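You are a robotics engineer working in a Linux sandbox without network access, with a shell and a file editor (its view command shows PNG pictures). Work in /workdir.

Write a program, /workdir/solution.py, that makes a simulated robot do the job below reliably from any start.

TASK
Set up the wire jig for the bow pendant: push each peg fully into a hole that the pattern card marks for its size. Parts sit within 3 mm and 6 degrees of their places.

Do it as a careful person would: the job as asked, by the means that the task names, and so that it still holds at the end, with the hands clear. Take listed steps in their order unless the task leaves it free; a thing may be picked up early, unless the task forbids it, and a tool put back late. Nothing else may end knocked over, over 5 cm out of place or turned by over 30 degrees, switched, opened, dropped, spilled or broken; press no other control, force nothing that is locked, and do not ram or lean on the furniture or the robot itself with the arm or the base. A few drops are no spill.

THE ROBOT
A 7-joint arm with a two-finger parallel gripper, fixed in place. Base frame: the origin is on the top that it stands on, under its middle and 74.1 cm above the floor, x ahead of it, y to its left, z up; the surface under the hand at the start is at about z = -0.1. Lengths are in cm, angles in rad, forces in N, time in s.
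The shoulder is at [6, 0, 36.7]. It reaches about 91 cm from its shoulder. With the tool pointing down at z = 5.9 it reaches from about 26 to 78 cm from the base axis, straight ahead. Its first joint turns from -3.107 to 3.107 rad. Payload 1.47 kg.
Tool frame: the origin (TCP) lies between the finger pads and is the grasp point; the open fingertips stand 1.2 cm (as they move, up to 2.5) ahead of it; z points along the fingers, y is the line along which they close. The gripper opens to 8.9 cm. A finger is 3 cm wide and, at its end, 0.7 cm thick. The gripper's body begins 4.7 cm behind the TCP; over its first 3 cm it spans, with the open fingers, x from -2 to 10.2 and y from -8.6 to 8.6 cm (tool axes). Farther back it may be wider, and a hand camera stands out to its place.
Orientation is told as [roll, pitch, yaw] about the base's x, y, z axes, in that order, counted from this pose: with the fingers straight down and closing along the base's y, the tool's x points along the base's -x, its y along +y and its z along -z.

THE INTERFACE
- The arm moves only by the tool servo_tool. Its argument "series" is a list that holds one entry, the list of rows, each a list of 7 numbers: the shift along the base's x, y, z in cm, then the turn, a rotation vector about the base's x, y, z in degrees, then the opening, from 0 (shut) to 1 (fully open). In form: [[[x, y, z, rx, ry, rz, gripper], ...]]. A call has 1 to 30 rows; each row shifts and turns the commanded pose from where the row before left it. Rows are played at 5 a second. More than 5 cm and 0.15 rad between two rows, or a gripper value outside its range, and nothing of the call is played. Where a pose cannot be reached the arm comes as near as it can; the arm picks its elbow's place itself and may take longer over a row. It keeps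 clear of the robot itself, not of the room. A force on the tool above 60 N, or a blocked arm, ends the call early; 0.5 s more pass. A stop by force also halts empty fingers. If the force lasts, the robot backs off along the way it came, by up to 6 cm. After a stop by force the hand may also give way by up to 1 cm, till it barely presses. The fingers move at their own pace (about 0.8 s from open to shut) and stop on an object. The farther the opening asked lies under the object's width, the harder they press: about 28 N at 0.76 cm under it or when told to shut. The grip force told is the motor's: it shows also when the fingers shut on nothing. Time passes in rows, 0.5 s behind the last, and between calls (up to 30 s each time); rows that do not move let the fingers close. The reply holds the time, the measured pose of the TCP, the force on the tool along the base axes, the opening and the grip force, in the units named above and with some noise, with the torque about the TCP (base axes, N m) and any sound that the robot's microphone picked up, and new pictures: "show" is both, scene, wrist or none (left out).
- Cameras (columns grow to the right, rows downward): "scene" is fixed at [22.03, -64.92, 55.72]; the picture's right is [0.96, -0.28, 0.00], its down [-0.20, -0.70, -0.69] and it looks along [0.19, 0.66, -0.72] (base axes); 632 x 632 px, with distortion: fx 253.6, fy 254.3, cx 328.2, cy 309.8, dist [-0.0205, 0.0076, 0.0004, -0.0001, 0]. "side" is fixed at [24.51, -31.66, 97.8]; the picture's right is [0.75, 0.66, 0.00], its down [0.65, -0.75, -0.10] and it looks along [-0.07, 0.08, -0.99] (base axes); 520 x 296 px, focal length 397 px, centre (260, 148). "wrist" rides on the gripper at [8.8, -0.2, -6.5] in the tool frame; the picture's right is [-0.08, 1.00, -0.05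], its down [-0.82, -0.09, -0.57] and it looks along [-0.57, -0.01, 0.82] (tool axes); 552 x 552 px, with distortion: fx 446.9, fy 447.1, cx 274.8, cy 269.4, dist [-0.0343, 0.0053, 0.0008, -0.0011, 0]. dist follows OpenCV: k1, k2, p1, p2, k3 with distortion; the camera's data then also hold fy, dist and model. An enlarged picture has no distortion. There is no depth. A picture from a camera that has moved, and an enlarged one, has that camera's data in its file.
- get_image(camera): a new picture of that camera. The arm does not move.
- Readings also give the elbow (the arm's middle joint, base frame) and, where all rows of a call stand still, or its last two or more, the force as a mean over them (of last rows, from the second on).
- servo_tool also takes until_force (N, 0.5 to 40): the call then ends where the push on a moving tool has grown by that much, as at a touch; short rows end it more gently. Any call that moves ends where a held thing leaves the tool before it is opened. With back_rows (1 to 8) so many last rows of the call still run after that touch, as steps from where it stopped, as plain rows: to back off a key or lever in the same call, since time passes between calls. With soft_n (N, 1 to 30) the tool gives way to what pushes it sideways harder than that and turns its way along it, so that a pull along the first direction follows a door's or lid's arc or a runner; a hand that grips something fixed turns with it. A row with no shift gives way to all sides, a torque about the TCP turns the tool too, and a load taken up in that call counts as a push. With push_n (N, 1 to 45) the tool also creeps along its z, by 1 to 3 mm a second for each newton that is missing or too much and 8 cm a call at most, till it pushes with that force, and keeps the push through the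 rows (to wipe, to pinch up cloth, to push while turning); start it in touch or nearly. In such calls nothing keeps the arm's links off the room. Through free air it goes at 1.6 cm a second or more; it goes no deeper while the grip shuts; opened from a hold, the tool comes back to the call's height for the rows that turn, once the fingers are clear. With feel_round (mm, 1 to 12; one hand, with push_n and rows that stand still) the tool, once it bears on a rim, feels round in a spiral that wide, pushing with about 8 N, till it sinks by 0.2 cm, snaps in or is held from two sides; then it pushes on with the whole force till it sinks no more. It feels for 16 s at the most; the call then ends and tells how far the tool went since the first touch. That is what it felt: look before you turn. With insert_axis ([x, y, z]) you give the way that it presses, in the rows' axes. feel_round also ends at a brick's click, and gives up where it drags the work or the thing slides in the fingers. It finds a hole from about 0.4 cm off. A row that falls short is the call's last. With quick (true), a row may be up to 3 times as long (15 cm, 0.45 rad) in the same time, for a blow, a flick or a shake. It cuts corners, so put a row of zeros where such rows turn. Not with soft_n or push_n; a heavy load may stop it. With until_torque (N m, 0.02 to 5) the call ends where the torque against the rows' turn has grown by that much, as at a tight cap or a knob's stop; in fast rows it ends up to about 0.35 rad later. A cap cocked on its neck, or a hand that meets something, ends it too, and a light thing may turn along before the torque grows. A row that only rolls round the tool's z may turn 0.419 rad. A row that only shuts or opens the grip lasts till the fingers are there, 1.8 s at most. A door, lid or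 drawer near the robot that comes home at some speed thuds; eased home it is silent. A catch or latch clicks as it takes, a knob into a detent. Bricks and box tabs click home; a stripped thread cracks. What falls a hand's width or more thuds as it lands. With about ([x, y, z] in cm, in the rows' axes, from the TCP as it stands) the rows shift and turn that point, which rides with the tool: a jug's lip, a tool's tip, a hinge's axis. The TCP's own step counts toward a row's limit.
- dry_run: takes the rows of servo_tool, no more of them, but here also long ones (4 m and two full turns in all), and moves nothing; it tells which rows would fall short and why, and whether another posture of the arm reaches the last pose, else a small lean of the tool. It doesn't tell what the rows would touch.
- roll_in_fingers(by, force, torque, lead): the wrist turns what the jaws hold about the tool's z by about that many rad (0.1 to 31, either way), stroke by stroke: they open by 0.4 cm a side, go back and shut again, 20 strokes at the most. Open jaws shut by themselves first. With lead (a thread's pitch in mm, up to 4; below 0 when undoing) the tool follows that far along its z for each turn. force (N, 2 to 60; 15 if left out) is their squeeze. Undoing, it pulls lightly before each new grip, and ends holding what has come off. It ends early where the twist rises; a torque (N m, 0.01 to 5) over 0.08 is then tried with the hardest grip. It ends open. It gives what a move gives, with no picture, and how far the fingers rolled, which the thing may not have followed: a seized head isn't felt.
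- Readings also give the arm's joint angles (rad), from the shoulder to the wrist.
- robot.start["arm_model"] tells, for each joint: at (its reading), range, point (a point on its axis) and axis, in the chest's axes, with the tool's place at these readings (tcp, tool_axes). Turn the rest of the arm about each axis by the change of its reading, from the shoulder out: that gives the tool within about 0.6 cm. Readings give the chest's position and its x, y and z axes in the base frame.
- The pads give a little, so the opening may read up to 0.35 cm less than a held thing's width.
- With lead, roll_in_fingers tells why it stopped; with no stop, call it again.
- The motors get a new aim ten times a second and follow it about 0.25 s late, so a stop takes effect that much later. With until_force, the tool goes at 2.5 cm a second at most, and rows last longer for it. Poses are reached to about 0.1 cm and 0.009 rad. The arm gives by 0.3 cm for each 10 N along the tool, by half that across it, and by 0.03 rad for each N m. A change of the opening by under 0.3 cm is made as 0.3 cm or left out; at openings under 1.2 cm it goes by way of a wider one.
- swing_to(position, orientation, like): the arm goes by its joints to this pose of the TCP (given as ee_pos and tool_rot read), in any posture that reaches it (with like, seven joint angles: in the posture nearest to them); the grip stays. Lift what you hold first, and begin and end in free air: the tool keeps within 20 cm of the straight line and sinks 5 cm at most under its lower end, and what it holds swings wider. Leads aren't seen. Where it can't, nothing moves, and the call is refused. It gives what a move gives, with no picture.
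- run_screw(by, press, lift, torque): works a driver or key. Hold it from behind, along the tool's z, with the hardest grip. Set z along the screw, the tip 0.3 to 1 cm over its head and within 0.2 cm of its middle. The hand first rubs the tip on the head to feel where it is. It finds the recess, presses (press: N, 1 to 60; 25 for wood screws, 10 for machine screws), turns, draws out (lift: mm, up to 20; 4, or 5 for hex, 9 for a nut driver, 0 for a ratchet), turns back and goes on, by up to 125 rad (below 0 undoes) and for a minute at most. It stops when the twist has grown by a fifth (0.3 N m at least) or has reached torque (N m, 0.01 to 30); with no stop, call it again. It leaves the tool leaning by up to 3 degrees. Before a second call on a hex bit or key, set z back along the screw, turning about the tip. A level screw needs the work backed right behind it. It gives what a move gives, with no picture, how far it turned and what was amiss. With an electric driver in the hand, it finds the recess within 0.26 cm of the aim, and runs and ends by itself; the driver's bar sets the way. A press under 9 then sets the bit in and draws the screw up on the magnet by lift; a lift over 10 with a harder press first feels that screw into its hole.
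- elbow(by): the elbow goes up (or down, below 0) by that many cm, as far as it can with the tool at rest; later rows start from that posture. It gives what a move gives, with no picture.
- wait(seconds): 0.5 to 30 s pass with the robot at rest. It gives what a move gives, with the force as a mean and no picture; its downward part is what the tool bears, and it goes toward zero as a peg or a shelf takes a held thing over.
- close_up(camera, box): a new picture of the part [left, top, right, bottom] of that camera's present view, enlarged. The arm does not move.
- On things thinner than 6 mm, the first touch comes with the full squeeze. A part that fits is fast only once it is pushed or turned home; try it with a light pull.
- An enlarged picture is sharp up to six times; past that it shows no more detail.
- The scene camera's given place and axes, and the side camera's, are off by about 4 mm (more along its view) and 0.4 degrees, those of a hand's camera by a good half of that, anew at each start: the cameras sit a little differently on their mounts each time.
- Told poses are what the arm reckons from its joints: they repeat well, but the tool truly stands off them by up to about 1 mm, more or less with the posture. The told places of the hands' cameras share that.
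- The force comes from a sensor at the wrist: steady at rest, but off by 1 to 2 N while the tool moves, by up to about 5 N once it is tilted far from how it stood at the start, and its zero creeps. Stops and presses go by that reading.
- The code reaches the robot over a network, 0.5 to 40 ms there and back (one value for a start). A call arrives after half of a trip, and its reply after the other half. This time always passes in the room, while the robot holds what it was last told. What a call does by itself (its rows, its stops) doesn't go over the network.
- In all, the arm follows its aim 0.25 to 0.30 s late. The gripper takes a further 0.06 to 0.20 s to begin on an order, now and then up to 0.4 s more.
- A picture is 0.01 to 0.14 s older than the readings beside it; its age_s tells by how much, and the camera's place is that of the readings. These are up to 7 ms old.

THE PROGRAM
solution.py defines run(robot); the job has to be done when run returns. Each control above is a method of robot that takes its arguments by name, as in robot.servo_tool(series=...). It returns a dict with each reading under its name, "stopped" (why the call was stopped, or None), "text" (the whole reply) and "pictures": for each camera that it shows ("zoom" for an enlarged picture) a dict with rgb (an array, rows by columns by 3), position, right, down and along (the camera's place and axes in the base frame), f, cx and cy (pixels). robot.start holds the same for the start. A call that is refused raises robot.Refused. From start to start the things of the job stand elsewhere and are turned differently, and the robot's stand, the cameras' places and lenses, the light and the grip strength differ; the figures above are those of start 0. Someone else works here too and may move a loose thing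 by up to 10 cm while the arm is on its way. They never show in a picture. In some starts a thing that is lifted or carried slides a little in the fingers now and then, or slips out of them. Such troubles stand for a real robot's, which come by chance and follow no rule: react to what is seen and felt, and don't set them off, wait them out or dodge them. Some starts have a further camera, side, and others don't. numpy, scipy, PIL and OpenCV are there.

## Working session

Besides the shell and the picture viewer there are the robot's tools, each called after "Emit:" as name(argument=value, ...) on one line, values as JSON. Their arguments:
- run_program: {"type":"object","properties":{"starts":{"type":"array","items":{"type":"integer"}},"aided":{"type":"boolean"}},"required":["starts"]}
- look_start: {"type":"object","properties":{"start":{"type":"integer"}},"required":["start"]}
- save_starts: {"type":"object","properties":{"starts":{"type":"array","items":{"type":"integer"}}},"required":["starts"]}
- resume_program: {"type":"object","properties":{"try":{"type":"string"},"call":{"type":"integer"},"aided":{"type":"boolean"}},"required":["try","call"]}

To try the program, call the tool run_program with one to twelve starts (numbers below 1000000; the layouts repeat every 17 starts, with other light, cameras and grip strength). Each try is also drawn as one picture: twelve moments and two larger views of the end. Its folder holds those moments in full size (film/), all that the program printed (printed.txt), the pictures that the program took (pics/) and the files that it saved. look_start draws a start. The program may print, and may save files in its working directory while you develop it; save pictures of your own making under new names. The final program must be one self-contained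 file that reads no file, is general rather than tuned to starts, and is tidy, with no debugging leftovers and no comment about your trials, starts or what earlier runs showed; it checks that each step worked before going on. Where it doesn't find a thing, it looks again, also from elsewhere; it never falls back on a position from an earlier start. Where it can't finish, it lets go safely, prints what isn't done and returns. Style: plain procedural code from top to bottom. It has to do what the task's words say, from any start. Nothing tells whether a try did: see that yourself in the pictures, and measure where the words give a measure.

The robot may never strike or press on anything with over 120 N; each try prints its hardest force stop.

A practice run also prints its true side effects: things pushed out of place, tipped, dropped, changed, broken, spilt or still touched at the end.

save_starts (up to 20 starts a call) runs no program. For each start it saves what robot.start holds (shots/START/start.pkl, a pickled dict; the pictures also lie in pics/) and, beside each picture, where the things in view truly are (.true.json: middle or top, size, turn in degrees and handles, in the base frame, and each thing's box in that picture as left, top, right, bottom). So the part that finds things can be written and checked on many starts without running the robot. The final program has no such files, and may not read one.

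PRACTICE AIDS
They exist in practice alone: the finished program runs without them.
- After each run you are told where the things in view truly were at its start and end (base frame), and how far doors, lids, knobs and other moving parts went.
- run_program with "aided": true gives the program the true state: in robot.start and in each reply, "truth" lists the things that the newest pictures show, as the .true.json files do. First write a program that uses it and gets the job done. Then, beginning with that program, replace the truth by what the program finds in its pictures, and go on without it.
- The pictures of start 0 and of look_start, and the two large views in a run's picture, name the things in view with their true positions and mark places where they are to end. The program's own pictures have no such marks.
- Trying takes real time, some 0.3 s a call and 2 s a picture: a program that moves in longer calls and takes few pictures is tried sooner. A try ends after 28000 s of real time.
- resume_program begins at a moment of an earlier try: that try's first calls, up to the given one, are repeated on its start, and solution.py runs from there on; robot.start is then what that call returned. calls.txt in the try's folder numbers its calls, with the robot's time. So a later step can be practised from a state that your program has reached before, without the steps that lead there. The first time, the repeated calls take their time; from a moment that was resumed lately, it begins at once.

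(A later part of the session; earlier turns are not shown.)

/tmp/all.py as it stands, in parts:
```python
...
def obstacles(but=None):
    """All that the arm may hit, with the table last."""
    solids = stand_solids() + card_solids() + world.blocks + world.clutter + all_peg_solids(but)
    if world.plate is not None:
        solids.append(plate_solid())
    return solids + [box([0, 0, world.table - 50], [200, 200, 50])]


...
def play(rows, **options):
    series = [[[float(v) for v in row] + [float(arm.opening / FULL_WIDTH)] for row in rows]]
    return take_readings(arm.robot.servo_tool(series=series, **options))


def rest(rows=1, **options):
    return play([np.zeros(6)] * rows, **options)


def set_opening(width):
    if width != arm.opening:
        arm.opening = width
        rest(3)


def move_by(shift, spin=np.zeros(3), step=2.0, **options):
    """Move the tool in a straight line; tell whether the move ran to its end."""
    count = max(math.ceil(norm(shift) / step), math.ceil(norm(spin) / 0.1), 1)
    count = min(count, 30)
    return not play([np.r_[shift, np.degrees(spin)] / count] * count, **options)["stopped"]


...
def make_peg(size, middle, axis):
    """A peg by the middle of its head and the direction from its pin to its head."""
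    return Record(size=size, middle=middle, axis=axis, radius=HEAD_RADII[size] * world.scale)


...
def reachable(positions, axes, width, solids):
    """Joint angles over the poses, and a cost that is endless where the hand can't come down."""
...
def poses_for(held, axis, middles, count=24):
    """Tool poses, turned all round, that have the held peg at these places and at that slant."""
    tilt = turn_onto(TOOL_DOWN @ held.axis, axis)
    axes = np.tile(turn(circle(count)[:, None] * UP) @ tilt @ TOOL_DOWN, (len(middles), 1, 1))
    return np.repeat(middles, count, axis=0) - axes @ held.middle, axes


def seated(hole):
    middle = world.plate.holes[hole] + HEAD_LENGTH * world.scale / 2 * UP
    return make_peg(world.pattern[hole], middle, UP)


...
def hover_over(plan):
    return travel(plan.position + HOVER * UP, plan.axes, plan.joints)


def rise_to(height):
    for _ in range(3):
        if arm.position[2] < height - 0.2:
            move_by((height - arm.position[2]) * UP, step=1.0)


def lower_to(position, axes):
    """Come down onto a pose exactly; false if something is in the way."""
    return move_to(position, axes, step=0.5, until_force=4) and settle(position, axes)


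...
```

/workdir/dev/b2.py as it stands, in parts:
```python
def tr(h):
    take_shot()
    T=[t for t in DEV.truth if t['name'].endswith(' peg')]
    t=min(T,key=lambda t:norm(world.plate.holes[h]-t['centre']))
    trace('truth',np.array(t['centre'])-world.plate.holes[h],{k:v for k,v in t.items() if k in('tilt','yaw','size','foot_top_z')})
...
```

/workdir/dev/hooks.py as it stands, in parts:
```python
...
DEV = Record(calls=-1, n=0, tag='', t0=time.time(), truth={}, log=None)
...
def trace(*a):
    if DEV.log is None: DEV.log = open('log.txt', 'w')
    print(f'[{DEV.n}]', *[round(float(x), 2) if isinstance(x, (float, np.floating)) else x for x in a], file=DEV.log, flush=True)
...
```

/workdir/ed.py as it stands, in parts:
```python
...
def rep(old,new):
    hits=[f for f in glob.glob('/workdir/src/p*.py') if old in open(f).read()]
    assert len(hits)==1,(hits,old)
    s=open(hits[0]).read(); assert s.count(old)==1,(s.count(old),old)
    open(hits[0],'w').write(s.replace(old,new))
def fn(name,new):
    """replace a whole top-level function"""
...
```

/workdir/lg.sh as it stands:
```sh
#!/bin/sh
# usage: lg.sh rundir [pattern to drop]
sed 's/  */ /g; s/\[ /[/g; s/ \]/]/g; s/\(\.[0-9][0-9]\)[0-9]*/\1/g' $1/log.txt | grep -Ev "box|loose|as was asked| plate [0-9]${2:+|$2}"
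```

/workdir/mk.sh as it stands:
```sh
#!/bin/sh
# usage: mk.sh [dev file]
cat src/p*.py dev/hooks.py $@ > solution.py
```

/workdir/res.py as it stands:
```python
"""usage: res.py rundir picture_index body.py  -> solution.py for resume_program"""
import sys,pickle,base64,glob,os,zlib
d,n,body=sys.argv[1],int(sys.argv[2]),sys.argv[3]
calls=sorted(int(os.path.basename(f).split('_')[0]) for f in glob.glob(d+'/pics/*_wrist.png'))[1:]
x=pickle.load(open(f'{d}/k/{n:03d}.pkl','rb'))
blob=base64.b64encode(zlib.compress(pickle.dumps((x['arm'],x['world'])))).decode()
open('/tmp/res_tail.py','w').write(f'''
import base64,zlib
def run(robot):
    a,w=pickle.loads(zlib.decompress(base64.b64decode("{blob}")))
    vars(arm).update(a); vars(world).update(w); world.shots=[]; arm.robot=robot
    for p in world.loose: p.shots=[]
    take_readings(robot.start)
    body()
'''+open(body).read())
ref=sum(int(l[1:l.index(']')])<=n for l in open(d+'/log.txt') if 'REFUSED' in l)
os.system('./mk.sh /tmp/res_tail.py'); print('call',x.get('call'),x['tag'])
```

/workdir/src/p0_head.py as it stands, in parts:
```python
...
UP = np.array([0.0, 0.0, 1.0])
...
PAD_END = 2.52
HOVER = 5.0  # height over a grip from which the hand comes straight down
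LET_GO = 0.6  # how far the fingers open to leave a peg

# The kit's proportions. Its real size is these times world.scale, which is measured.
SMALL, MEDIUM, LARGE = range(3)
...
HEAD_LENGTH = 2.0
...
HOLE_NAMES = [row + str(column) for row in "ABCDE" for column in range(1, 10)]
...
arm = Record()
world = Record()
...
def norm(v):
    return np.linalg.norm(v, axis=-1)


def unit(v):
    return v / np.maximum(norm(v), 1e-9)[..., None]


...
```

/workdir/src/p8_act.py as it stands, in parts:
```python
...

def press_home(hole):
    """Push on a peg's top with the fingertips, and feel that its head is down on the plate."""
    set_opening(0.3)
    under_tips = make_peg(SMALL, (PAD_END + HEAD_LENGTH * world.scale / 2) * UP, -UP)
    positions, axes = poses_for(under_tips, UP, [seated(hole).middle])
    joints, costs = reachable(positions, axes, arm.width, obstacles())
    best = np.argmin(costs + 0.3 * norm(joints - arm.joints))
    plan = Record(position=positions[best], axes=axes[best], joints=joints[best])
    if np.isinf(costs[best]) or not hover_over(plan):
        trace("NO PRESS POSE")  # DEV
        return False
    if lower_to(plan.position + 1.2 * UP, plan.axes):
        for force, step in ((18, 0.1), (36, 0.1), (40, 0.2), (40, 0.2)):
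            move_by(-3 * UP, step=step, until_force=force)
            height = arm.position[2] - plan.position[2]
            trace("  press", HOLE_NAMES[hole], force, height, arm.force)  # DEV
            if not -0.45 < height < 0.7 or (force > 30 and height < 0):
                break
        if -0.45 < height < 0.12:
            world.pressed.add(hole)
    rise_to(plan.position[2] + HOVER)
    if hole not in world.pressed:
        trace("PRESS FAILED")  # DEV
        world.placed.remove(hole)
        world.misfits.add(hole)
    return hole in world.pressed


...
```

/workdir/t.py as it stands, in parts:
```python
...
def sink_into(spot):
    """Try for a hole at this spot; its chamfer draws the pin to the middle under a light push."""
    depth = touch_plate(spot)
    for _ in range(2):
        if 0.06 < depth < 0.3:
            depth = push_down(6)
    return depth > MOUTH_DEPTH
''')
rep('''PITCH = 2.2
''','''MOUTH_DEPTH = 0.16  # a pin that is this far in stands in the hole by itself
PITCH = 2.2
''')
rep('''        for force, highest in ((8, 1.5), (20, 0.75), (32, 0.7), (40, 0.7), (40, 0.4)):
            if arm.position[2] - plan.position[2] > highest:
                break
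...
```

Emit:
resume_program(try="013_start5", call=440, aided=true)

```text
start 5: the program ran to its end; ended at 811 s after 40 calls; force stops 0; side effects: jg peg d1 is still touched; picture: runs/015_start5/film.png
truly, at the start (base frame, cm): wire jig plate middle [48.6, 30.5, 0.1], turned 176.0 degrees; small peg middle [20.4, 26.5, 0.7], turned 115.0 degrees; medium peg middle [36.7, 34.6, 0.7], turned 130.0 degrees; small peg middle [24.6, 33.8, 1.6], turned -37.0 degrees; large peg middle [34.3, 38.8, 0.4], turned -87.0 degrees; small peg middle [33.1, 29.8, 0.7], turned -53.0 degrees; medium peg middle [27.9, 39.9, 0.7], turned -52.0 degrees; medium peg middle [75.0, 20.2, 0.1], turned -87.0 degrees; small peg middle [62.0, 23.6, 0.7], turned -129.0 degrees; large peg middle [74.4, 24.2, 0.7], turned 40.0 degrees; small peg middle [63.8, 16.4, -0.1], turned 177.0 degrees; medium peg middle [62.9, 39.4, 0.7], turned 95.0 degrees; small peg middle [63.2, 27.6, 0.7], turned -125.0 degrees; left peg block middle [26.6, 29.8, 0.2], turned -3.0 degrees
truly, at the end (base frame, cm): wire jig plate middle [48.6, 30.5, 0.1], turned 176.0 degrees; small peg middle [20.4, 26.5, 0.7], turned 115.0 degrees; medium peg middle [52.9, 32.3, 1.4], turned 24.0 degrees; small peg middle [24.6, 33.8, 1.6], turned -37.0 degrees; large peg middle [42.4, 28.9, 1.4], turned 45.0 degrees; small peg middle [52.5, 26.2, 2.0], turned -13.0 degrees; medium peg middle [27.9, 39.9, 0.7], turned -52.0 degrees; medium peg middle [48.3, 26.5, 1.5], turned -34.0 degrees; small peg middle [62.0, 23.6, 0.7], turned -129.0 degrees; large peg middle [74.4, 24.2, 0.7], turned 40.0 degrees; small peg middle [63.8, 15.9, 0.0], turned 178.0 degrees; medium peg middle [62.9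, 39.4, 0.7], turned 95.0 degrees; right peg block middle [68.6, 27.9, 0.2], turned -3.0 degrees; left peg block middle [26.6, 29.8, 0.2], turned -3.0 degrees; pattern card middle [47.1, 53.5, 12.7], turned 1.0 degrees; brooch back middle [11.0, 34.0, 2.7], turned 31.0 degrees
```

```bash
cd /workdir && cat runs/015_start5/log.txt
```

```text
[1]   held 0.63 [0.   0.08 0.   0.  ] 0.62 [-0.03  0.02  0.    0.07]
[1]   plate 30 44 0.34 [ 0.04 -0.13  0.  ]
[1] STOP stopped in row 13: the force on the tool changed by as much as was asked; the commanded pose now lies on the row's line, as far along as the tool got
[1]   push 3.5 0.16 [0.4 0.4 1.1]
[1] STOP stopped in row 6: the force on the tool changed by as much as was asked; the commanded pose now lies on the row's line, as far along as the tool got
[1]   push 6 0.16 [-0.1  0.7  1.5]
[1] STOP stopped in row 5: the force on the tool changed by as much as was asked; the commanded pose now lies on the row's line, as far along as the tool got
[1]   push 6 0.17 [0.2 0.3 0.5]
[2] truth [0.11 0.17 1.1 ] {'size': [1.1, 1.1, 2.7], 'yaw': -13.0, 'tilt': 2, 'foot_top_z': [0.7, 3.4]}
[3] truth [0.01 0.17 1.1 ] {'size': [1.1, 1.1, 2.7], 'yaw': -13.0, 'tilt': 2, 'foot_top_z': [0.7, 3.4]}
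[4] truth [0.01 0.17 1.1 ] {'size': [1.1, 1.1, 2.7], 'yaw': -13.0, 'tilt': 2, 'foot_top_z': [0.7, 3.4]}
[5] truth [0.01 0.17 1.1 ] {'size': [1.1, 1.1, 2.7], 'yaw': -13.0, 'tilt': 2, 'foot_top_z': [0.7, 3.4]}
[5] [[ 0.97 -0.26  0.  ]
 [-0.26 -0.97  0.  ]
 [ 0.    0.   -1.  ]]
[5] STOP stopped in row 13: the force on the tool changed by as much as was asked; the commanded pose now lies on the row's line, as far along as the tool got
[5] 0 [-0.03  0.04  0.53] [-0.48 -0.64  2.58] [0.08, -0.03, -0.01]
[5] 1 [-0.04  0.04  0.53] [-0.3  -0.49  2.74] [0.12, -0.07, 0.0]
[5] 2 [-0.01  0.01  0.49] [-1.36 -1.14  5.14] [0.1, 0.03, -0.01]
[5] 3 [0.01 0.03 0.49] [-2.29 -1.64  7.2 ] [0.1, 0.04, -0.01]
[5] 4 [0.01 0.03 0.49] [-2.2  -1.55  7.27] [0.08, 0.03, -0.01]
[5] 5 [0.03 0.04 0.49] [-2.59 -1.06  8.77] [0.14, 0.05, 0.0]
[5] 6 [0.03 0.06 0.48] [-2.23 -1.83 10.26] [0.11, 0.04, -0.01]
[5] clock: 798.7
ee_pos: [52.42, 25.99, 5.77]
tool_rot: [-0.005, 0.002, 2.88]
wrist_force: [-2.2, -1.9, 10.3]
mean force: [-2.23, -1.83, 10.26]
torque: [0.11, 0.04, -0.01]
gripper_width: 0.0
gripper_force: 19.6
joint angles: [0.506, 0.66, 0.003, 1.976, 0.0, 0.501, 0.771]
elbow: [25.3, 10.7, 56.59]
joints allow a turn about the tool's z of: [2.967, -4.538]
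chest position: [-0.02, 0.0, 36.7]
chest axes: [[1.0, 0.0, 0.0002], [0.0, 1.0, 0.0001], [-0.0002, -0.0001, 1.0]]
[6] truth [0.11 0.27 1.1 ] {'size': [1.1, 1.1, 2.7], 'yaw': -13.0, 'tilt': 5, 'foot_top_z': [0.6, 3.4]}
[6] lat 0 [0.04 0.06 0.48] [-2.05 -1.73 10.15] [0.11, 0.0, -0.01]
[6] lat 1 [0.04 0.06 0.48] [-1.46 -0.77  9.56] [0.1, 0.05, -0.01]
[6] lat 2 [0.04 0.06 0.48] [-1.42 -0.72  9.56] [0.1, 0.02, 0.0]
[6] lat 3 [0.03 0.06 0.48] [-0.74  0.31  8.85] [0.15, 0.02, -0.01]
[6] lat 4 [0.02 0.05 0.48] [0.93 0.39 7.93] [0.17, -0.02, -0.01]
[6] lat 5 [0.02 0.06 0.48] [ 0.04 -0.9   8.82] [0.12, -0.02, -0.01]
[6] lat 6 [0.02 0.05 0.48] [-0.5   0.39  8.7 ] [0.17, -0.01, 0.0]
[6] lat 7 [0.01 0.06 0.48] [-0.09 -0.84  8.86] [0.17, -0.03, 0.0]
[7] truth [0.11 0.27 1.1 ] {'size': [1.1, 1.1, 2.7], 'yaw': -13.0, 'tilt': 5, 'foot_top_z': [0.6, 3.4]}
```

```bash
cd /workdir && sed -i '/^def body/,$d' dev/b2.py && cp dev/b2.py dev/bb.py && cat >> dev/b2.py <<'EOF'
def body():
    h=HOLE_NAMES.index('A3'); P=arm.position-5*UP; P[2]=seated(h).middle[2]+world.scale+PAD_END
    lower_to(P + 1.2 * UP, arm.axes)
    move_by(-1*UP,step=0.07,until_force=2)
    inward=unit((arm.pivots[0]-P)*[1,1,0]); side=np.cross(UP,inward); B=np.array([inward,side,UP]).T
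    for i in range(16):
        r=play([np.r_[-0.1*UP+0.03*inward,0,0,0]]+[np.zeros(6)]*3)
        trace(i,(arm.position-P)@B,arm.force@B,r['torque'],r['tool_rot'])
        if arm.force[2]>20: break
    tr(h)
EOF
python3 res.py runs/015_start5 4 dev/b2.py; tail -2 runs/015_start5/calls.txt
```

```text
call 17 
479 810.2 s servo_tool
480 811.0 s servo_tool
```

Emit:
resume_program(try="015_start5", call=457, aided=true)

```text
start 5: the program ran to its end; ended at 807 s after 20 calls; force stops 0; side effects: jg peg d1 is still touched; picture: runs/016_start5/film.png
truly, at the start (base frame, cm): wire jig plate middle [48.6, 30.5, 0.1], turned 176.0 degrees; small peg middle [20.4, 26.5, 0.7], turned 115.0 degrees; medium peg middle [36.7, 34.6, 0.7], turned 130.0 degrees; small peg middle [24.6, 33.8, 1.6], turned -37.0 degrees; large peg middle [34.3, 38.8, 0.4], turned -87.0 degrees; small peg middle [33.1, 29.8, 0.7], turned -53.0 degrees; medium peg middle [27.9, 39.9, 0.7], turned -52.0 degrees; medium peg middle [75.0, 20.2, 0.1], turned -87.0 degrees; small peg middle [62.0, 23.6, 0.7], turned -129.0 degrees; large peg middle [74.4, 24.2, 0.7], turned 40.0 degrees; small peg middle [63.8, 16.4, -0.1], turned 177.0 degrees; medium peg middle [62.9, 39.4, 0.7], turned 95.0 degrees; small peg middle [63.2, 27.6, 0.7], turned -125.0 degrees; left peg block middle [26.6, 29.8, 0.2], turned -3.0 degrees
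truly, at the end (base frame, cm): wire jig plate middle [48.6, 30.5, 0.1], turned 176.0 degrees; small peg middle [20.4, 26.5, 0.7], turned 115.0 degrees; medium peg middle [52.9, 32.3, 1.4], turned 24.0 degrees; small peg middle [24.6, 33.8, 1.6], turned -37.0 degrees; large peg middle [42.4, 28.9, 1.4], turned 45.0 degrees; small peg middle [52.5, 26.2, 2.0], turned -13.0 degrees; medium peg middle [27.9, 39.9, 0.7], turned -52.0 degrees; medium peg middle [48.3, 26.5, 1.5], turned -34.0 degrees; small peg middle [62.0, 23.6, 0.7], turned -129.0 degrees; large peg middle [74.4, 24.2, 0.7], turned 40.0 degrees; small peg middle [63.8, 15.9, 0.0], turned 178.0 degrees; medium peg middle [62.9, 39.4, 0.7], turned 95.0 degrees; right peg block middle [68.6, 27.9, 0.2], turned -3.0 degrees; left peg block middle [26.6, 29.8, 0.2], turned -3.0 degrees; pattern card middle [47.1, 53.5, 12.7], turned 1.0 degrees; brooch back middle [11.0, 34.0, 2.7], turned 31.0 degrees
```

```bash
cd /workdir && cat runs/016_start5/log.txt | grep -v "as was asked"
```

```text
[0] 0 [-0.05  0.03  0.52] [0.72 0.32 2.56] [0.11, -0.04, -0.01] [0.0, 0.0, 2.88]
[0] 1 [-0.04 -0.    0.52] [-0.09  0.33  3.78] [0.13, -0.07, -0.02] [-0.004, 0.002, 2.88]
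[0] 2 [-0.01 -0.03  0.48] [0.81 0.38 5.51] [0.12, 0.0, -0.01] [-0.005, 0.004, 2.88]
[0] 3 [-0.04 -0.03  0.48] [ 1.75 -0.25  6.51] [0.12, 0.02, 0.0] [-0.005, 0.002, 2.88]
[0] 4 [-0.04 -0.03  0.47] [0.85 0.09 7.39] [0.14, -0.01, -0.01] [-0.009, 0.005, 2.88]
[0] 5 [-0.04 -0.03  0.47] [ 1.62 -0.08  9.36] [0.16, 0.02, -0.01] [-0.009, 0.003, 2.88]
[0] 6 [-0.05 -0.04  0.47] [ 2.56 -0.09 11.41] [0.15, 0.05, 0.0] [-0.009, 0.003, 2.88]
[0] 7 [-0.08 -0.04  0.47] [ 1.51  0.14 12.25] [0.12, 0.03, 0.0] [-0.01, 0.007, 2.88]
[0] 8 [-0.08 -0.05  0.47] [ 2.15  0.2  14.08] [0.12, 0.06, 0.0] [-0.01, 0.007, 2.88]
[0] 9 [-0.1  -0.05  0.46] [ 3.1   0.18 16.14] [0.11, 0.07, 0.0] [-0.01, 0.007, 2.88]
[0] 10 [-0.14 -0.04  0.46] [ 2.89  0.25 17.57] [0.07, 0.04, 0.0] [-0.012, 0.009, 2.88]
[0] 11 [-0.14 -0.04  0.46] [ 2.7   0.39 18.9 ] [0.07, 0.09, 0.0] [-0.012, 0.009, 2.88]
[0] 12 [-0.15 -0.05  0.46] [ 3.48  0.33 20.81] [0.12, 0.13, 0.0] [-0.012, 0.009, 2.88]
[1] truth [0.11 0.27 1.1 ] {'size': [1.1, 1.1, 2.7], 'yaw': -13.0, 'tilt': 5, 'foot_top_z': [0.6, 3.4]}
```

```bash
cd /workdir && cp dev/bb.py dev/b2.py && cat >> dev/b2.py <<'EOF'
def body():
    h=HOLE_NAMES.index('A3'); P=arm.position-5*UP; P[2]=seated(h).middle[2]+world.scale+PAD_END
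    lower_to(P + 1.2 * UP, arm.axes)
    move_by(-1*UP,step=0.07,until_force=2)
    inward=unit((arm.pivots[0]-P)*[1,1,0]); side=np.cross(UP,inward); B=np.array([inward,side,UP]).T
    for i in range(16):
        r=play([np.r_[-0.1*UP+0.06*inward,0,0,0]]+[np.zeros(6)]*3)
        trace(i,(arm.position-P)@B,arm.force@B,r['torque'],r['tool_rot'])
        if arm.force[2]>20: break
    tr(h)
EOF
python3 res.py runs/015_start5 4 dev/b2.py
```

```text
call 17 
```

Emit:
resume_program(try="015_start5", call=457, aided=true)

```text
start 5: the program ran to its end; ended at 813 s after 23 calls; force stops 0; side effects: jg peg d1 is still touched; picture: runs/017_start5/film.png
truly, at the start (base frame, cm): wire jig plate middle [48.6, 30.5, 0.1], turned 176.0 degrees; small peg middle [20.4, 26.5, 0.7], turned 115.0 degrees; medium peg middle [36.7, 34.6, 0.7], turned 130.0 degrees; small peg middle [24.6, 33.8, 1.6], turned -37.0 degrees; large peg middle [34.3, 38.8, 0.4], turned -87.0 degrees; small peg middle [33.1, 29.8, 0.7], turned -53.0 degrees; medium peg middle [27.9, 39.9, 0.7], turned -52.0 degrees; medium peg middle [75.0, 20.2, 0.1], turned -87.0 degrees; small peg middle [62.0, 23.6, 0.7], turned -129.0 degrees; large peg middle [74.4, 24.2, 0.7], turned 40.0 degrees; small peg middle [63.8, 16.4, -0.1], turned 177.0 degrees; medium peg middle [62.9, 39.4, 0.7], turned 95.0 degrees; small peg middle [63.2, 27.6, 0.7], turned -125.0 degrees; left peg block middle [26.6, 29.8, 0.2], turned -3.0 degrees
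truly, at the end (base frame, cm): wire jig plate middle [48.6, 30.5, 0.1], turned 176.0 degrees; small peg middle [20.4, 26.5, 0.7], turned 115.0 degrees; medium peg middle [52.9, 32.3, 1.4], turned 24.0 degrees; small peg middle [24.6, 33.8, 1.6], turned -37.0 degrees; large peg middle [42.4, 28.9, 1.4], turned 45.0 degrees; small peg middle [52.4, 26.1, 1.8], turned -13.0 degrees; medium peg middle [27.9, 39.9, 0.7], turned -52.0 degrees; medium peg middle [48.3, 26.5, 1.5], turned -34.0 degrees; small peg middle [62.0, 23.6, 0.7], turned -129.0 degrees; large peg middle [74.4, 24.2, 0.7], turned 40.0 degrees; small peg middle [63.8, 15.9, 0.0], turned 178.0 degrees; medium peg middle [62.9, 39.4, 0.7], turned 95.0 degrees; right peg block middle [68.6, 27.9, 0.2], turned -3.0 degrees; left peg block middle [26.6, 29.8, 0.2], turned -3.0 degrees; pattern card middle [47.1, 53.5, 12.7], turned 1.0 degrees; steel bench block middle [11.0, 34.0, 0.7], turned 31.0 degrees
```

```bash
cd /workdir && cat runs/017_start5/log.txt | grep -v "as was asked"
```

```text
[0] 0 [-0.05  0.03  0.52] [0.72 0.32 2.56] [0.11, -0.04, -0.01] [0.0, 0.0, 2.88]
[0] 1 [-0.   -0.01  0.52] [0.37 0.32 4.06] [0.14, -0.05, -0.02] [-0.002, 0.0, 2.88]
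[0] 2 [ 0.02 -0.    0.52] [-0.15 -0.06  5.02] [0.15, -0.04, -0.01] [-0.005, 0.002, 2.88]
[0] 3 [ 0.01 -0.02  0.5 ] [0.53 0.01 6.65] [0.17, -0.01, -0.01] [-0.002, 0.005, 2.88]
[0] 4 [ 0.03 -0.02  0.5 ] [-0.36 -0.37  6.39] [0.16, -0.07, -0.01] [-0.003, 0.007, 2.881]
[0] 5 [ 0.03 -0.02  0.49] [ 0.3  -0.58  8.13] [0.19, -0.06, -0.01] [-0.003, 0.007, 2.881]
[0] 6 [0.05 0.01 0.42] [ 0.4  -0.23  9.7 ] [0.13, 0.02, 0.01] [-0.01, 0.004, 2.882]
[0] 7 [ 0.06 -0.01  0.41] [-0.2  -0.75 10.96] [0.17, 0.0, -0.01] [-0.012, 0.007, 2.884]
[0] 8 [ 0.05 -0.01  0.41] [ 0.35 -0.57 12.73] [0.17, -0.02, 0.0] [-0.012, 0.007, 2.884]
[0] 9 [ 0.1  -0.01  0.41] [-0.34 -0.41 13.71] [0.16, 0.0, 0.0] [-0.014, 0.01, 2.883]
[0] 10 [ 0.08 -0.02  0.4 ] [-0.24 -0.41 14.9 ] [0.16, -0.06, 0.0] [-0.011, 0.009, 2.883]
[0] 11 [ 0.07 -0.03  0.4 ] [-0.16 -0.4  15.46] [0.17, -0.04, 0.0] [-0.011, 0.009, 2.883]
[0] 12 [ 0.08 -0.01  0.38] [-0.25 -0.82 16.78] [0.21, -0.05, 0.0] [-0.012, 0.009, 2.883]
[0] 13 [ 0.09 -0.03  0.36] [-0.27 -0.22 18.02] [0.16, -0.06, 0.0] [-0.012, 0.011, 2.883]
[0] 14 [ 0.12 -0.02  0.33] [-0.34 -0.68 19.48] [0.22, -0.05, 0.0] [-0.014, 0.012, 2.883]
[0] 15 [ 0.1  -0.04  0.28] [ 0.3  -0.65 21.43] [0.2, -0.04, 0.0] [-0.014, 0.012, 2.883]
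[1] truth [0.01 0.17 0.9 ] {'size': [1.1, 1.1, 2.7], 'yaw': -13.0, 'tilt': 1, 'foot_top_z': [0.5, 3.2]}
```

```bash
cd /workdir && cat ed.py | head -30 && python3 - <<'EOF'
from ed import *
fn('press_home','''def bear_down(home):
    """Push from a touch until the tool is down at that height and stays; tell whether it is."""
    start, asked, unloaded = arm.position, np.zeros(3), arm.force * [1, 1, 0]
    way = PUSH_LEAN * unit((arm.pivots[0] - start) * [1, 1, 0]) - UP
    for _ in range(24):
        before, shift = arm.position[2], 0.2 * way + 0.04 * (arm.force - unloaded) * [1, 1, 0]
        asked += shift
        if play([np.r_[shift / 2, 0, 0, 0]] * 2 + [np.zeros(6)] * 2)["stopped"]:
            start, asked = arm.position, np.zeros(3)
        height, sunk = arm.position[2] - home, before - arm.position[2]
        trace("  press", height, arm.force, arm.position - start)  # DEV
        is_home = height < 0.03 and sunk < 0.02 and arm.force[2] > 22
        if is_home or arm.force[2] > 48 or norm((arm.position - start)[:2]) > 0.4 or height < -0.45:
            break
    move_by(arm.position - start - asked, step=0.6)
    return -0.45 < height < 0.1


def press_home(hole):
    """Push on a peg's top with the fingertips, and feel that its head is down on the plate."""
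    set_opening(0.3)
    under_tips = make_peg(SMALL, (PAD_END + HEAD_LENGTH * world.scale / 2) * UP, -UP)
    positions, axes = poses_for(under_tips, UP, [seated(hole).middle])
    joints, costs = reachable(positions, axes, arm.width, obstacles())
    best = np.argmin(costs + 0.3 * norm(joints - arm.joints))
    plan = Record(position=positions[best], axes=axes[best], joints=joints[best])
    if np.isinf(costs[best]) or not hover_over(plan):
        trace("NO PRESS POSE")  # DEV
        return False
    if lower_to(plan.position + 1.2 * UP, plan.axes):
        is_touching = not move_by(-1.7 * UP, step=0.08, until_force=2.5)
        if is_touching and arm.position[2] < plan.position[2] + 0.72 and bear_down(plan.position[2]):
            world.pressed.add(hole)
    rise_to(plan.position[2] + HOVER)
    if hole not in world.pressed:
        trace("PRESS FAILED")  # DEV
        world.placed.remove(hole)
        world.misfits.add(hole)
    return hole in world.pressed
''')
rep("LET_GO = 0.6  # how far the fingers open to leave a peg\n","LET_GO = 0.6  # how far the fingers open to leave a peg\nPUSH_LEAN = 0.52  # the arm gives outward under a load, so a straight push is aimed inward\n")
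EOF
cp dev/bb.py dev/b2.py && cat >> dev/b2.py <<'EOF'
def body():
    h=HOLE_NAMES.index('A3'); trace(press_home(h)); tr(h)
EOF
python3 res.py runs/015_start5 4 dev/b2.py
```

```text
import glob,re
def rep(old,new):
    hits=[f for f in glob.glob('/workdir/src/p*.py') if old in open(f).read()]
    assert len(hits)==1,(hits,old)
    s=open(hits[0]).read(); assert s.count(old)==1,(s.count(old),old)
    open(hits[0],'w').write(s.replace(old,new))
def fn(name,new):
    """replace a whole top-level function"""
    pat=re.compile(r'^def '+name+r'\(.*?(?=^\S|\Z)',re.S|re.M)
    hits=[f for f in glob.glob('/workdir/src/p*.py') if re.search(r'^def '+name+r'\(',open(f).read(),re.M)]
    assert len(hits)==1,(hits,name)
    s=open(hits[0]).read(); i=re.search(r'^def '+name+r'\(',s,re.M).start()
    m=re.search(r'^\S',s[i+4:][s[i+4:].index('\n'):],re.M)
    j=len(s) if m is None else i+4+s[i+4:].index('\n')+m.start()
    body=new.strip('\n')+('\n' if m is None else '\n\n\n') if new.strip() else ''
    s=s[:i]+body+s[j:]
    open(hits[0],'w').write(s.rstrip('\n')+'\n')
call 17 
```

Emit:
resume_program(try="015_start5", call=457, aided=true)

```text
start 5: the program ran to its end; ended at 809 s after 20 calls; force stops 0; side effects: none; picture: runs/018_start5/film.png
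truly, at the start (base frame, cm): wire jig plate middle [48.6, 30.5, 0.1], turned 176.0 degrees; small peg middle [20.4, 26.5, 0.7], turned 115.0 degrees; medium peg middle [36.7, 34.6, 0.7], turned 130.0 degrees; small peg middle [24.6, 33.8, 1.6], turned -37.0 degrees; large peg middle [34.3, 38.8, 0.4], turned -87.0 degrees; small peg middle [33.1, 29.8, 0.7], turned -53.0 degrees; medium peg middle [27.9, 39.9, 0.7], turned -52.0 degrees; medium peg middle [75.0, 20.2, 0.1], turned -87.0 degrees; small peg middle [62.0, 23.6, 0.7], turned -129.0 degrees; large peg middle [74.4, 24.2, 0.7], turned 40.0 degrees; small peg middle [63.8, 16.4, -0.1], turned 177.0 degrees; medium peg middle [62.9, 39.4, 0.7], turned 95.0 degrees; small peg middle [63.2, 27.6, 0.7], turned -125.0 degrees; left peg block middle [26.6, 29.8, 0.2], turned -3.0 degrees
truly, at the end (base frame, cm): wire jig plate middle [48.6, 30.5, 0.1], turned 176.0 degrees; small peg middle [20.4, 26.5, 0.7], turned 115.0 degrees; medium peg middle [52.9, 32.3, 1.4], turned 24.0 degrees; small peg middle [24.6, 33.8, 1.6], turned -37.0 degrees; large peg middle [42.4, 28.9, 1.4], turned 45.0 degrees; small peg middle [52.4, 26.2, 1.4], turned -13.0 degrees; medium peg middle [27.9, 39.9, 0.7], turned -52.0 degrees; medium peg middle [48.3, 26.5, 1.5], turned -34.0 degrees; small peg middle [62.0, 23.6, 0.7], turned -129.0 degrees; large peg middle [74.4, 24.2, 0.7], turned 40.0 degrees; small peg middle [63.8, 15.9, 0.0], turned 178.0 degrees; medium peg middle [62.9, 39.4, 0.7], turned 95.0 degrees; right peg block middle [68.6, 27.9, 0.2], turned -3.0 degrees; pattern card middle [47.1, 53.5, 12.7], turned 1.0 degrees; left peg block middle [26.6, 29.8, 0.2], turned -3.0 degrees; brooch back middle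 [11.0, 34.0, 2.7], turned 31.0 degrees
```

```bash
cd /workdir && cat runs/018_start5/log.txt | grep -v "as was asked"
```

```text
[0]   press 0.54 [ 0.32 -0.44  3.26] [-0.01  0.01 -0.01]
[0]   press 0.53 [-0.6  -0.26  6.47] [ 0.    0.03 -0.02]
[0]   press 0.5 [-0.1  -0.22  9.03] [ 0.01  0.04 -0.05]
[0]   press 0.48 [ 0.56  0.13 10.1 ] [-0.04  0.02 -0.07]
[0]   press 0.47 [-0.94 -0.76 14.08] [-0.08  0.06 -0.08]
[0]   press 0.48 [-0.54 -0.72 16.83] [-0.12  0.08 -0.07]
[0]   press 0.48 [-1.36 -0.62 20.26] [-0.14  0.08 -0.07]
[0]   press 0.44 [-1.18 -0.73 23.04] [-0.17  0.05 -0.11]
[0]   press 0.39 [-0.71 -0.71 24.96] [-0.21  0.02 -0.16]
[0]   press 0.28 [ 0.83 -0.11 24.8 ] [-0.29  0.01 -0.27]
[0]   press 0.13 [ 0.86 -0.07 25.09] [-0.32 -0.01 -0.42]
[0]   press -0.15 [ 1.   -0.16 25.42] [-0.31 -0.02 -0.7 ]
[0]   press -0.16 [ 0.5   0.2  27.79] [-0.31 -0.03 -0.71]
[0] STOP stopped in row 4: the held thing left the tool; the commanded pose is now the measured one
[0] True
[1] truth [0.01 0.27 0.5 ] {'size': [1.1, 1.1, 2.7], 'yaw': -13.0, 'tilt': 2, 'foot_top_z': [0.0, 2.8]}
```

```bash
cd /workdir && python3 - <<'EOF'
from ed import *
fn('bear_down','''def bear_down(home):
    """Push harder and harder on what is under the tool; true if it ends firmly at that height."""
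    rest(2)
    unloaded = arm.force
    if move_by(-1.7 * UP, step=0.08, until_force=2.5) or arm.position[2] > home + 0.72:
        return False
    start, asked, push, yielded_at = arm.position, np.zeros(3), np.zeros(3), 12
    way = PUSH_LEAN * unit((arm.pivots[0] - start) * [1, 1, 0]) - UP
    for _ in range(26):
        before, shift = arm.position[2], 0.2 * way + 0.03 * push * [1, 1, 0]
        asked += shift
        if play([np.r_[shift / 2, 0, 0, 0]] * 2 + [np.zeros(6)] * 2)["stopped"]:
            return False
        height, push = arm.position[2] - home, arm.force - unloaded
        trace("  press", height, push, arm.position - start)  # DEV
        if arm.position[2] < before - 0.04:
            yielded_at = max(yielded_at, push[2])
        is_home = -0.45 < height < 0.1 and push[2] > yielded_at + 8
        if is_home or push[2] > 52 or height < -0.45 or norm((arm.position - start)[:2]) > 0.55:
            break
    trace("  PRESSED", is_home, height, yielded_at, push[2], arm.position - start)  # DEV
    move_by(arm.position - start - asked, step=0.6)
    return is_home
''')
rep('''    if lower_to(plan.position + 1.2 * UP, plan.axes):
        is_touching = not move_by(-1.7 * UP, step=0.08, until_force=2.5)
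        if is_touching and arm.position[2] < plan.position[2] + 0.72 and bear_down(plan.position[2]):
            world.pressed.add(hole)
    rise_to(plan.position[2] + HOVER)
    if hole not in world.pressed:
        trace("PRESS FAILED")  # DEV
        world.placed.remove(hole)
        world.misfits.add(hole)
    return hole in world.pressed
''','''    for _ in range(2):
        is_home = lower_to(plan.position + 1.2 * UP, plan.axes) and bear_down(plan.position[2])
        rise_to(plan.position[2] + HOVER)
        if is_home:
            world.pressed.add(hole)
            return True
    trace("PRESS FAILED")  # DEV
    world.placed.remove(hole)
    world.misfits.add(hole)
    return False
''')
EOF
./lg.sh runs/013_start2 "way" | sed -n '/^\[3[4-7]\]/p' | cut -c1-150; ls runs/013_start2/pics | grep wrist.png | sed 's/_wrist.png//' | sed -n 30,42p | tr '\n' ' '; awk '{printf "%s %.1f %s;", $1, $2-p, substr($4,1,2); p=$2}' runs/013_start2/calls.txt | tr ';' '\n' | sed -n 150,235p | tr '\n' ';'
```

```text
[35] PICK 1 [12.1 -49.78 0.7] [-0.87 -0.5 0.] cost 2.44 seat [-0.6 0. 2.6] [-0.56 -0. -0.83] [-1.83 1.05 0.07 1.35 0.61 1.51 -2.58]
[36] glimpse 0.82 1.0 [0. 0. -0.04] err [0.09 0.04 -0.] tilt 90/90
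[36] down [0.02 0.03 0.03] err [0.09 0.04 -0.03] tilt 90/90
[37] held 0.62 [0.01 0. 0. 0.] 0.65 [0. 0.02 0.15 0.]
[37] over C5 err [0.04 0. -0.02] tilt 0/1 [-1.12 0.18 0. 2.7 1.13 0.66 0.44]
[37] push 3.5 0.23 [-1.5 -0.7 1.1]
[37] push 6 0.23 [-1.3 -1. 0.9]
[37] push 6 0.23 [-1. -1.3 1.1]
[37] press C5 18 0.45 [0.5 0.3 1.1]
[37] press C5 36 0.36 [-0.3 0. 2.4]
[37] press C5 40 0.32 [-2.6 0.9 5.7]
[37] press C5 40 0.31 [-0.5 0.1 2.3]
[37] STOP stopped in row 2: the held thing left the tool; the commanded pose is now the measured one
[37] PRESS FAILED
133 139 151 181 197 199 202 206 215 243 245 247 249 150 1.6 sw;151 0.8 se;152 2.0 se;153 2.3 se;154 2.0 se;155 1.6 se;156 2.9 sw;157 2.1 sw;158 1.5 sw;159 3.0 se;160 3.5 se;161 1.4 se;162 1.6 se;163 3.6 sw;164 2.0 se;165 0.8 se;166 2.4 sw;167 0.8 se;168 5.2 sw;169 0.8 se;170 5.7 se;171 4.8 sw;172 0.9 sw;173 0.8 se;174 1.9 se;175 2.4 se;176 2.2 se;177 1.6 se;178 1.1 sw;179 2.4 sw;180 2.6 sw;181 0.8 se;182 2.3 se;183 0.8 se;184 0.8 se;185 0.8 se;186 2.9 se;187 1.4 se;188 1.4 se;189 1.4 se;190 1.6 se;191 1.6 se;192 1.5 sw;193 1.4 sw;194 2.2 se;195 0.8 se;196 0.8 se;197 0.8 se;198 0.8 se;199 3.7 se;200 3.6 se;201 2.3 se;202 2.2 se;203 0.8 se;204 1.4 se;205 3.6 sw;206 2.0 se;207 0.8 se;208 2.2 sw;209 0.8 se;210 2.0 sw;211 0.8 se;212 1.6 sw;213 0.8 se;214 1.9 sw;215 0.8 se;216 6.8 sw;217 0.8 se;218 2.3 sw;219 1.6 se;220 2.2 sw;221 0.8 se;222 2.4 sw;223 0.8 se;224 2.6 sw;225 1.6 se;226 2.3 sw;227 0.8 se;228 1.5 sw;229 0.8 se;230 2.1 sw;231 1.6 se;232 1.5 sw;233 0.8 se;234 1.5 sw;235 0.8 se;
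```

```bash
cd /workdir && ./lg.sh runs/013_start0 "\] down|held|way|push|press " | cut -c1-130 | sed 's/ cost.*//; s/; the commanded.*//' | sed -n 4,110p
```

```text
[12] survey placed 0 0
[24] PICK 2 [14.52 -32.06 1.18] [-0.99 0.16 0.]
[25] glimpse 0.8 0.86 [0.04 -0.06 -0.12] err [-0.05 0.07 0.18] tilt 90/91
[25] no insertion True
[25] set down 84 [2.18 30.67 1.77] [-0. -0. 1.] inf inf
[25] set down 84 [2.18 30.67 1.77] [-0. -0. 1.] inf inf
[25] set down 84 [2.18 30.67 1.77] [-0. -0. 1.] inf inf
[28] PICK 2 [14.62 -32.08 1.02] [-0.99 0.17 0.]
[29] glimpse 0.87 1.0 [-0.1 0. 0.04] err [-0.05 -0.05 0.02] tilt 90/91
[30] over B8 err [0.08 -0.01 -0.05] tilt 7/1 [-1.06 0.14 0.14 2.77 1.58 0.53 0.43]
[30] PICK 0 [23.44 -0.8 0.62] [0.03 -1. -0.]
[31] glimpse 0.76 0.85 [0.1 0. -0.14] err [0.02 0.04 0.12] tilt 90/90
[31] no insertion False
[31] set down 82 [21.16 -45.61 0.5] [-0.87 -0.5 -0.] 2.96 0.56
[31] LOST 0.4 [22.67 -1.31 10.81]
[34] PICK 0 [22.14 0.09 0.53] [0.25 -0.97 0.]
[35] glimpse 0.8 0.91 [0. 0.06 -0.02] err [0.03 0.01 0.03] tilt 90/90
[35] no insertion False
[35] set down 82 [21.16 -45.61 0.5] [-0.87 -0.5 -0.] 2.91 0.55
[38] PICK 0 [21.23 -45.56 0.53] [-0.87 -0.5 0.]
[39] glimpse 0.8 1.0 [-0.06 -0.06 -0.08] err [0.01 -0.04 0.03] tilt 90/90
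[39] NO WAY TO HOLE
[39] LOST 0.4 [27.67 -17.09 12.24]
[39] no insertion False
[42] PICK 0 [25.35 -14.86 2.1] [0.13 0.99 0.]
[43] glimpse 0.78 1.0 [0. 0.04 -0.04] err [-0.01 -0. -0.] tilt 90/90
[43] no insertion False
[43] set down 82 [17.12 -49.57 0.5] [1. 0. 0.] 2.53 0.48
[46] PICK 0 [17.1 -49.59 0.53] [1. 0. -0.]
[47] glimpse 0.8 1.0 [0.06 0. -0.08] err [-0.05 0.01 0.03] tilt 90/90
[48] over A3 err [-0.01 0.05 0.03] tilt 0/1 [-0.57 0.32 0.05 2.42 0.31 0.88 0.27]
[49] ON PLATE -0.01 err [-0.03 0.05 0.] tilt 0/1
[49] PRESS FAILED
[52] survey placed 1 1
[64] PICK 0 [34.14 -9.46 2.89] [0. 0. 1.]
[65] glimpse 0.81 0.93 [0. 0. -0.06] err [0.04 -0.06 0.05] tilt 0/7
[65] LOST 0.43 [34.17 -9.41 9.86]
[71] survey placed 2 1
[83] PRESS FAILED
[86] survey placed 1 1
[98] PICK 1 [39.83 2.77 0.76] [1. 0.03 -0.]
[99] glimpse 0.75 0.93 [0.04 -0.04 -0.1] err [-0.01 -0.04 0.06] tilt 90/90
[99] no insertion False
[99] set down 93 [25.14 -49.64 0.7] [1. 0. 0.] 2.68 0.38
[102] PICK 1 [25.05 -49.97 0.7] [1. 0. 0.]
[103] glimpse 0.81 1.0 [0.1 0. -0.04] err [-0.09 0.03 -0.] tilt 90/90
[104] over D7 err [0.04 -0.01 0.03] tilt 0/1 [-1.06 0.1 0.01 2.81 1.22 0.63 0.41]
[104] PICK 2 [32.89 14.38 1.15] [-0.1 1. -0.]
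[105] glimpse 0.82 1.0 [0. 0.1 -0.04] err [0.03 -0.06 0.15] tilt 90/91
[105] no insertion False
[105] set down 92 [17.24 -45.59 0.99] [-0.87 -0.5 0.] 2.84 0.36
[108] PICK 2 [17.44 -45.5 1.05] [-0.87 -0.5 -0.]
[109] glimpse 0.88 1.0 [-0.1 -0.04 -0.02] err [0.03 0.02 0.05] tilt 90/91
[110] over B2 err [0.04 -0.08 -0.02] tilt 0/1 [-0.46 0.33 0.02 2.42 0.23 0.97 0.16]
[110] PICK 0 [20.89 9.07 2.83] [0. 0. 1.]
[111] glimpse 0.66 0.83 [0.28 0.04 0.06] err [-0.01 -0.03 0.19] tilt 0/0
[112] over D1 err [0. 0.02 0.04] tilt 1/0 [-0.24 0.12 -0. 2.69 0.02 0.82 -0.01]
[113] ON PLATE -0.05 err [-0. -0.01 0.] tilt 0/0
[113] PLATE few [np.int64(4)] 15
[113] PICK 1 [26.41 13.07 1.93] [0. 0. 1.]
[114] glimpse 0.73 1.0 [0. 0.04 -0.12] err [0.01 -0.03 0.19] tilt 0/0
[115] over D3 err [0. -0.11 0.08] tilt 0/1 [-0.26 -0.01 -0.07 2.86 -0.28 0.51 -0.32]
[115] PICK 0 [22.24 12.4 1.9] [0. 0. 1.]
[116] glimpse 0.7 1.0 [0. 0.04 -0.1] err [0.04 -0.1 0.16] tilt 0/0
[117] over D9 err [-0.04 -0.01 0.08] tilt 0/0 [-0.56 0.14 -0.07 2.66 -0.63 0.58 -0.59]
[117] PICK 0 [19.61 -38.54 1.84] [-0. -0. 1.]
[118] glimpse 0.78 0.84 [-0.1 0. -0.1] err [0.01 -0.04 0.1] tilt 0/0
[119] over A7 err [-0.04 -0.01 0.05] tilt 0/1 [-0.71 0.09 0.12 2.75 0.37 0.3 -1.73]
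[120] ON PLATE -0.01 err [-0.03 -0.06 0.] tilt 0/1
[120] PRESS FAILED
[123] survey placed 6 6
[135] PRESS FAILED
[138] survey placed 6 6
[150] PICK 0 [33.68 -18.14 2.2] [0.92 -0.38 -0.]
[151] glimpse 0.76 1.0 [-0.04 0. -0.14] err [-0.02 0.03 0.1] tilt 90/90
[151] LOST 0.32 [35.16 -18.84 9.4]
[154] PICK 0 [40.46 -38.04 1.83] [0. 0. 1.]
[155] glimpse 0.77 1.0 [0.1 -0.06 -0.06] err [-0.04 -0.04 0.09] tilt 0/0
[155] NO WAY TO HOLE
[155] LOST 0.32 [41.36 -26.51 13.46]
[155] no insertion False
[158] PICK 0 [40.85 -24.68 0.53] [-0.03 1. 0.]
[159] glimpse 0.8 1.0 [0. -0.1 -0.06] err [-0.04 -0.02 0.03] tilt 90/90
[159] no insertion False
[159] set down 76 [45.2 -45.92 0.5] [-0.87 -0.5 0.] 2.27 0.42
[162] PICK 0 [45.17 -45.92 0.53] [-0.87 -0.5 0.]
[163] glimpse 0.83 1.0 [-0.04 -0.04 -0.06] err [-0.05 -0. 0.03] tilt 90/90
[164] over E4 err [0. -0.03 0.] tilt 1/2 [-0.92 0.02 -0.01 2.88 0.85 0.65 0.37]
[164] PICK 1 [26.35 -41.67 1.83] [-0. 0. 1.]
[165] glimpse 0.68 1.0 [-0.04 0.06 -0.1] err [0.05 -0.07 0.09] tilt 0/0
[166] over A5 err [0. 0.01 0.05] tilt 1/0 [-0.47 0.09 0.01 2.8 0.02 0.26 0.3]
[166] PICK 1 [38.92 -40.69 1.83] [0. 0. 1.]
[167] glimpse 0.72 1.0 [-0.04 0. -0.04] err [0.02 0.01 0.09] tilt 0/0
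[168] over C5 err [0.03 0.05 0.05] tilt 0/0 [-0.57 0.01 0.05 2.92 0.03 0.21 -0.03]
[168] PICK 0 [31.69 -41.31 1.84] [0. 0. 1.]
[169] glimpse 0.68 1.0 [0.04 0.06 -0.1] err [-0.01 -0.01 0.1] tilt 0/0
[170] over A3 err [0.01 -0. 0.06] tilt 0/0 [-0.44 0.05 0.1 2.85 -0.06 0.24 0.5]
[171] END guard 1528.24
```

```bash
cd /workdir && for d in runs/*; do [ -f $d/log.txt ] && awk -v d=$d '/PICK/{s=$3; n[s]++; l=$0} /LOST/{print d, substr(l,1,150); lost[s]++} END{if (n[0]+n[1]+n[2]>0) print "   ", d, "picks", n[0]+0,n[1]+0,n[2]+0, "lost", lost[0]+0,lost[1]+0,lost[2]+0}' $d/log.txt; done | sed 's/  */ /g; s/\[ /[/g; s/ \]/]/g'; grep -n "side effects" -r runs/*/printed.txt | head
```

```text
runs/009_start0 [132] PICK 0 [13.14 -33.64 0.59] [-0.87 -0.49 -0.] cost 3.19 seat [-0.6 0. 2.8] [-0.62 0. -0.79] [-1.85 0.61 0.06 2.16 0.66 1.16 -2.82
runs/009_start0 [151] PICK 1 [39.82 2.8 0.68] [1. 0.04 0.] cost 5.89 seat [-0. -0. 2.3] [-1. -0. -0.] [-0.02 0.21 0.09 2.68 0.51 0.27 2.68]
runs/009_start0 [396] PICK 2 [46.27 22.13 1.76] [0. 0. 1.] cost 0.01 seat [0. 0. 2.] [0. 0. -1.] [0.5 0.43 0. 2.28 -0. 0.44 -0.54]
 runs/009_start0 picks 18 6 11 lost 1 1 1
runs/010_start0 [65] PICK 0 [40.46 -38.04 1.82] [0. 0. 1.] cost 0.45 seat [1. 0. 2.] [0. 0. -1.] [-0.82 0.56 0. 2.04 -0. 0.55 2.32]
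runs/010_start0 [97] PICK 0 [41.96 14.02 1.83] [0. 0. 1.] cost 0.01 seat [0. 0. 2.] [0. 0. -1.] [0.37 0.27 -0. 2.55 -0. 0.32 -1.72]
runs/010_start0 [113] PICK 0 [39.85 -14.56 0.58] [0.94 -0.35 -0.] cost 5.81 seat [0. -0. 2.3] [-1. 0. 0.] [-0.5 0.28 0.07 2.58 0.42 0.33 2.66]
runs/010_start0 [121] PICK 0 [25.21 -49.72 0.58] [1. 0. 0.] cost 2.91 seat [-0.6 0. 2.8] [-0.62 0. -0.79] [-0.84 1.07 -0.07 1.27 -0.6 1.48 2.52]
runs/010_start0 [143] PICK 0 [25.77 -11.05 2.86] [-0. 0. 1.] cost 0.52 seat [0. -0. 2.3] [-0.24 0. -0.97] [-0.54 -0.04 -0. 2.88 0.11 0.54 0.14]
runs/010_start0 [158] PICK 0 [21.32 -49.59 0.55] [1. 0. 0.] cost 3.11 seat [-0.8 0. 2.8] [-0.5 0. -0.87] [-0.85 1.11 -0.08 1.28 -0.69 1.54 2.54]
 runs/010_start0 picks 15 5 3 lost 6 0 0
 runs/010_start9 picks 6 4 2 lost 0 0 0
runs/013_start0 [30] PICK 0 [23.44 -0.8 0.62] [0.03 -1. -0.] cost 6.48 seat [0.6 -0. 2.3] [1. -0. 0.07] [0.21 0.19 0.04 2.77 2.77 -0.21 -0.99]
runs/013_start0 [38] PICK 0 [21.23 -45.56 0.53] [-0.87 -0.5 0.] cost 3.07 seat [-0.8 -0. 2.7] [-0.5 0. -0.87] [-1.72 0.94 0.09 1.61 0.75 1.39 -2.62]
runs/013_start0 [64] PICK 0 [34.14 -9.46 2.89] [0. 0. 1.] cost 0.07 seat [0. 0. 2.] [0. 0. -1.] [-0.32 0.03 0. 2.86 -0. 0.25 -2.42]
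runs/013_start0 [150] PICK 0 [33.68 -18.14 2.2] [0.92 -0.38 -0.] cost 6.53 seat [-1.6 -0. 2.2] [1. -0. 0.] [-0.57 0.16 0. 2.69 -0. 0.29 -0.18]
runs/013_start0 [154] PICK 0 [40.46 -38.04 1.83] [0. 0. 1.] cost 0.55 seat [1. 0. 2.] [0. 0. -1.] [-0.82 0.56 0. 2.04 -0. 0.55 2.32]
 runs/013_start0 picks 14 5 4 lost 5 0 0
 runs/013_start1 picks 7 5 2 lost 0 0 0
 runs/013_start2 picks 7 10 3 lost 0 0 0
runs/013_start5 [25] PICK 0 [63.72 15.97 -0.04] [-0.04 -1. -0.] cost 3.1 seat [-0.8 0. 2.8] [-0.56 -0. -0.83] [-0.18 0.94 0.16 1.62 1.09 1.01 -2.43]
 runs/013_start5 picks 10 5 2 lost 1 0 0
runs/014_start5 
```

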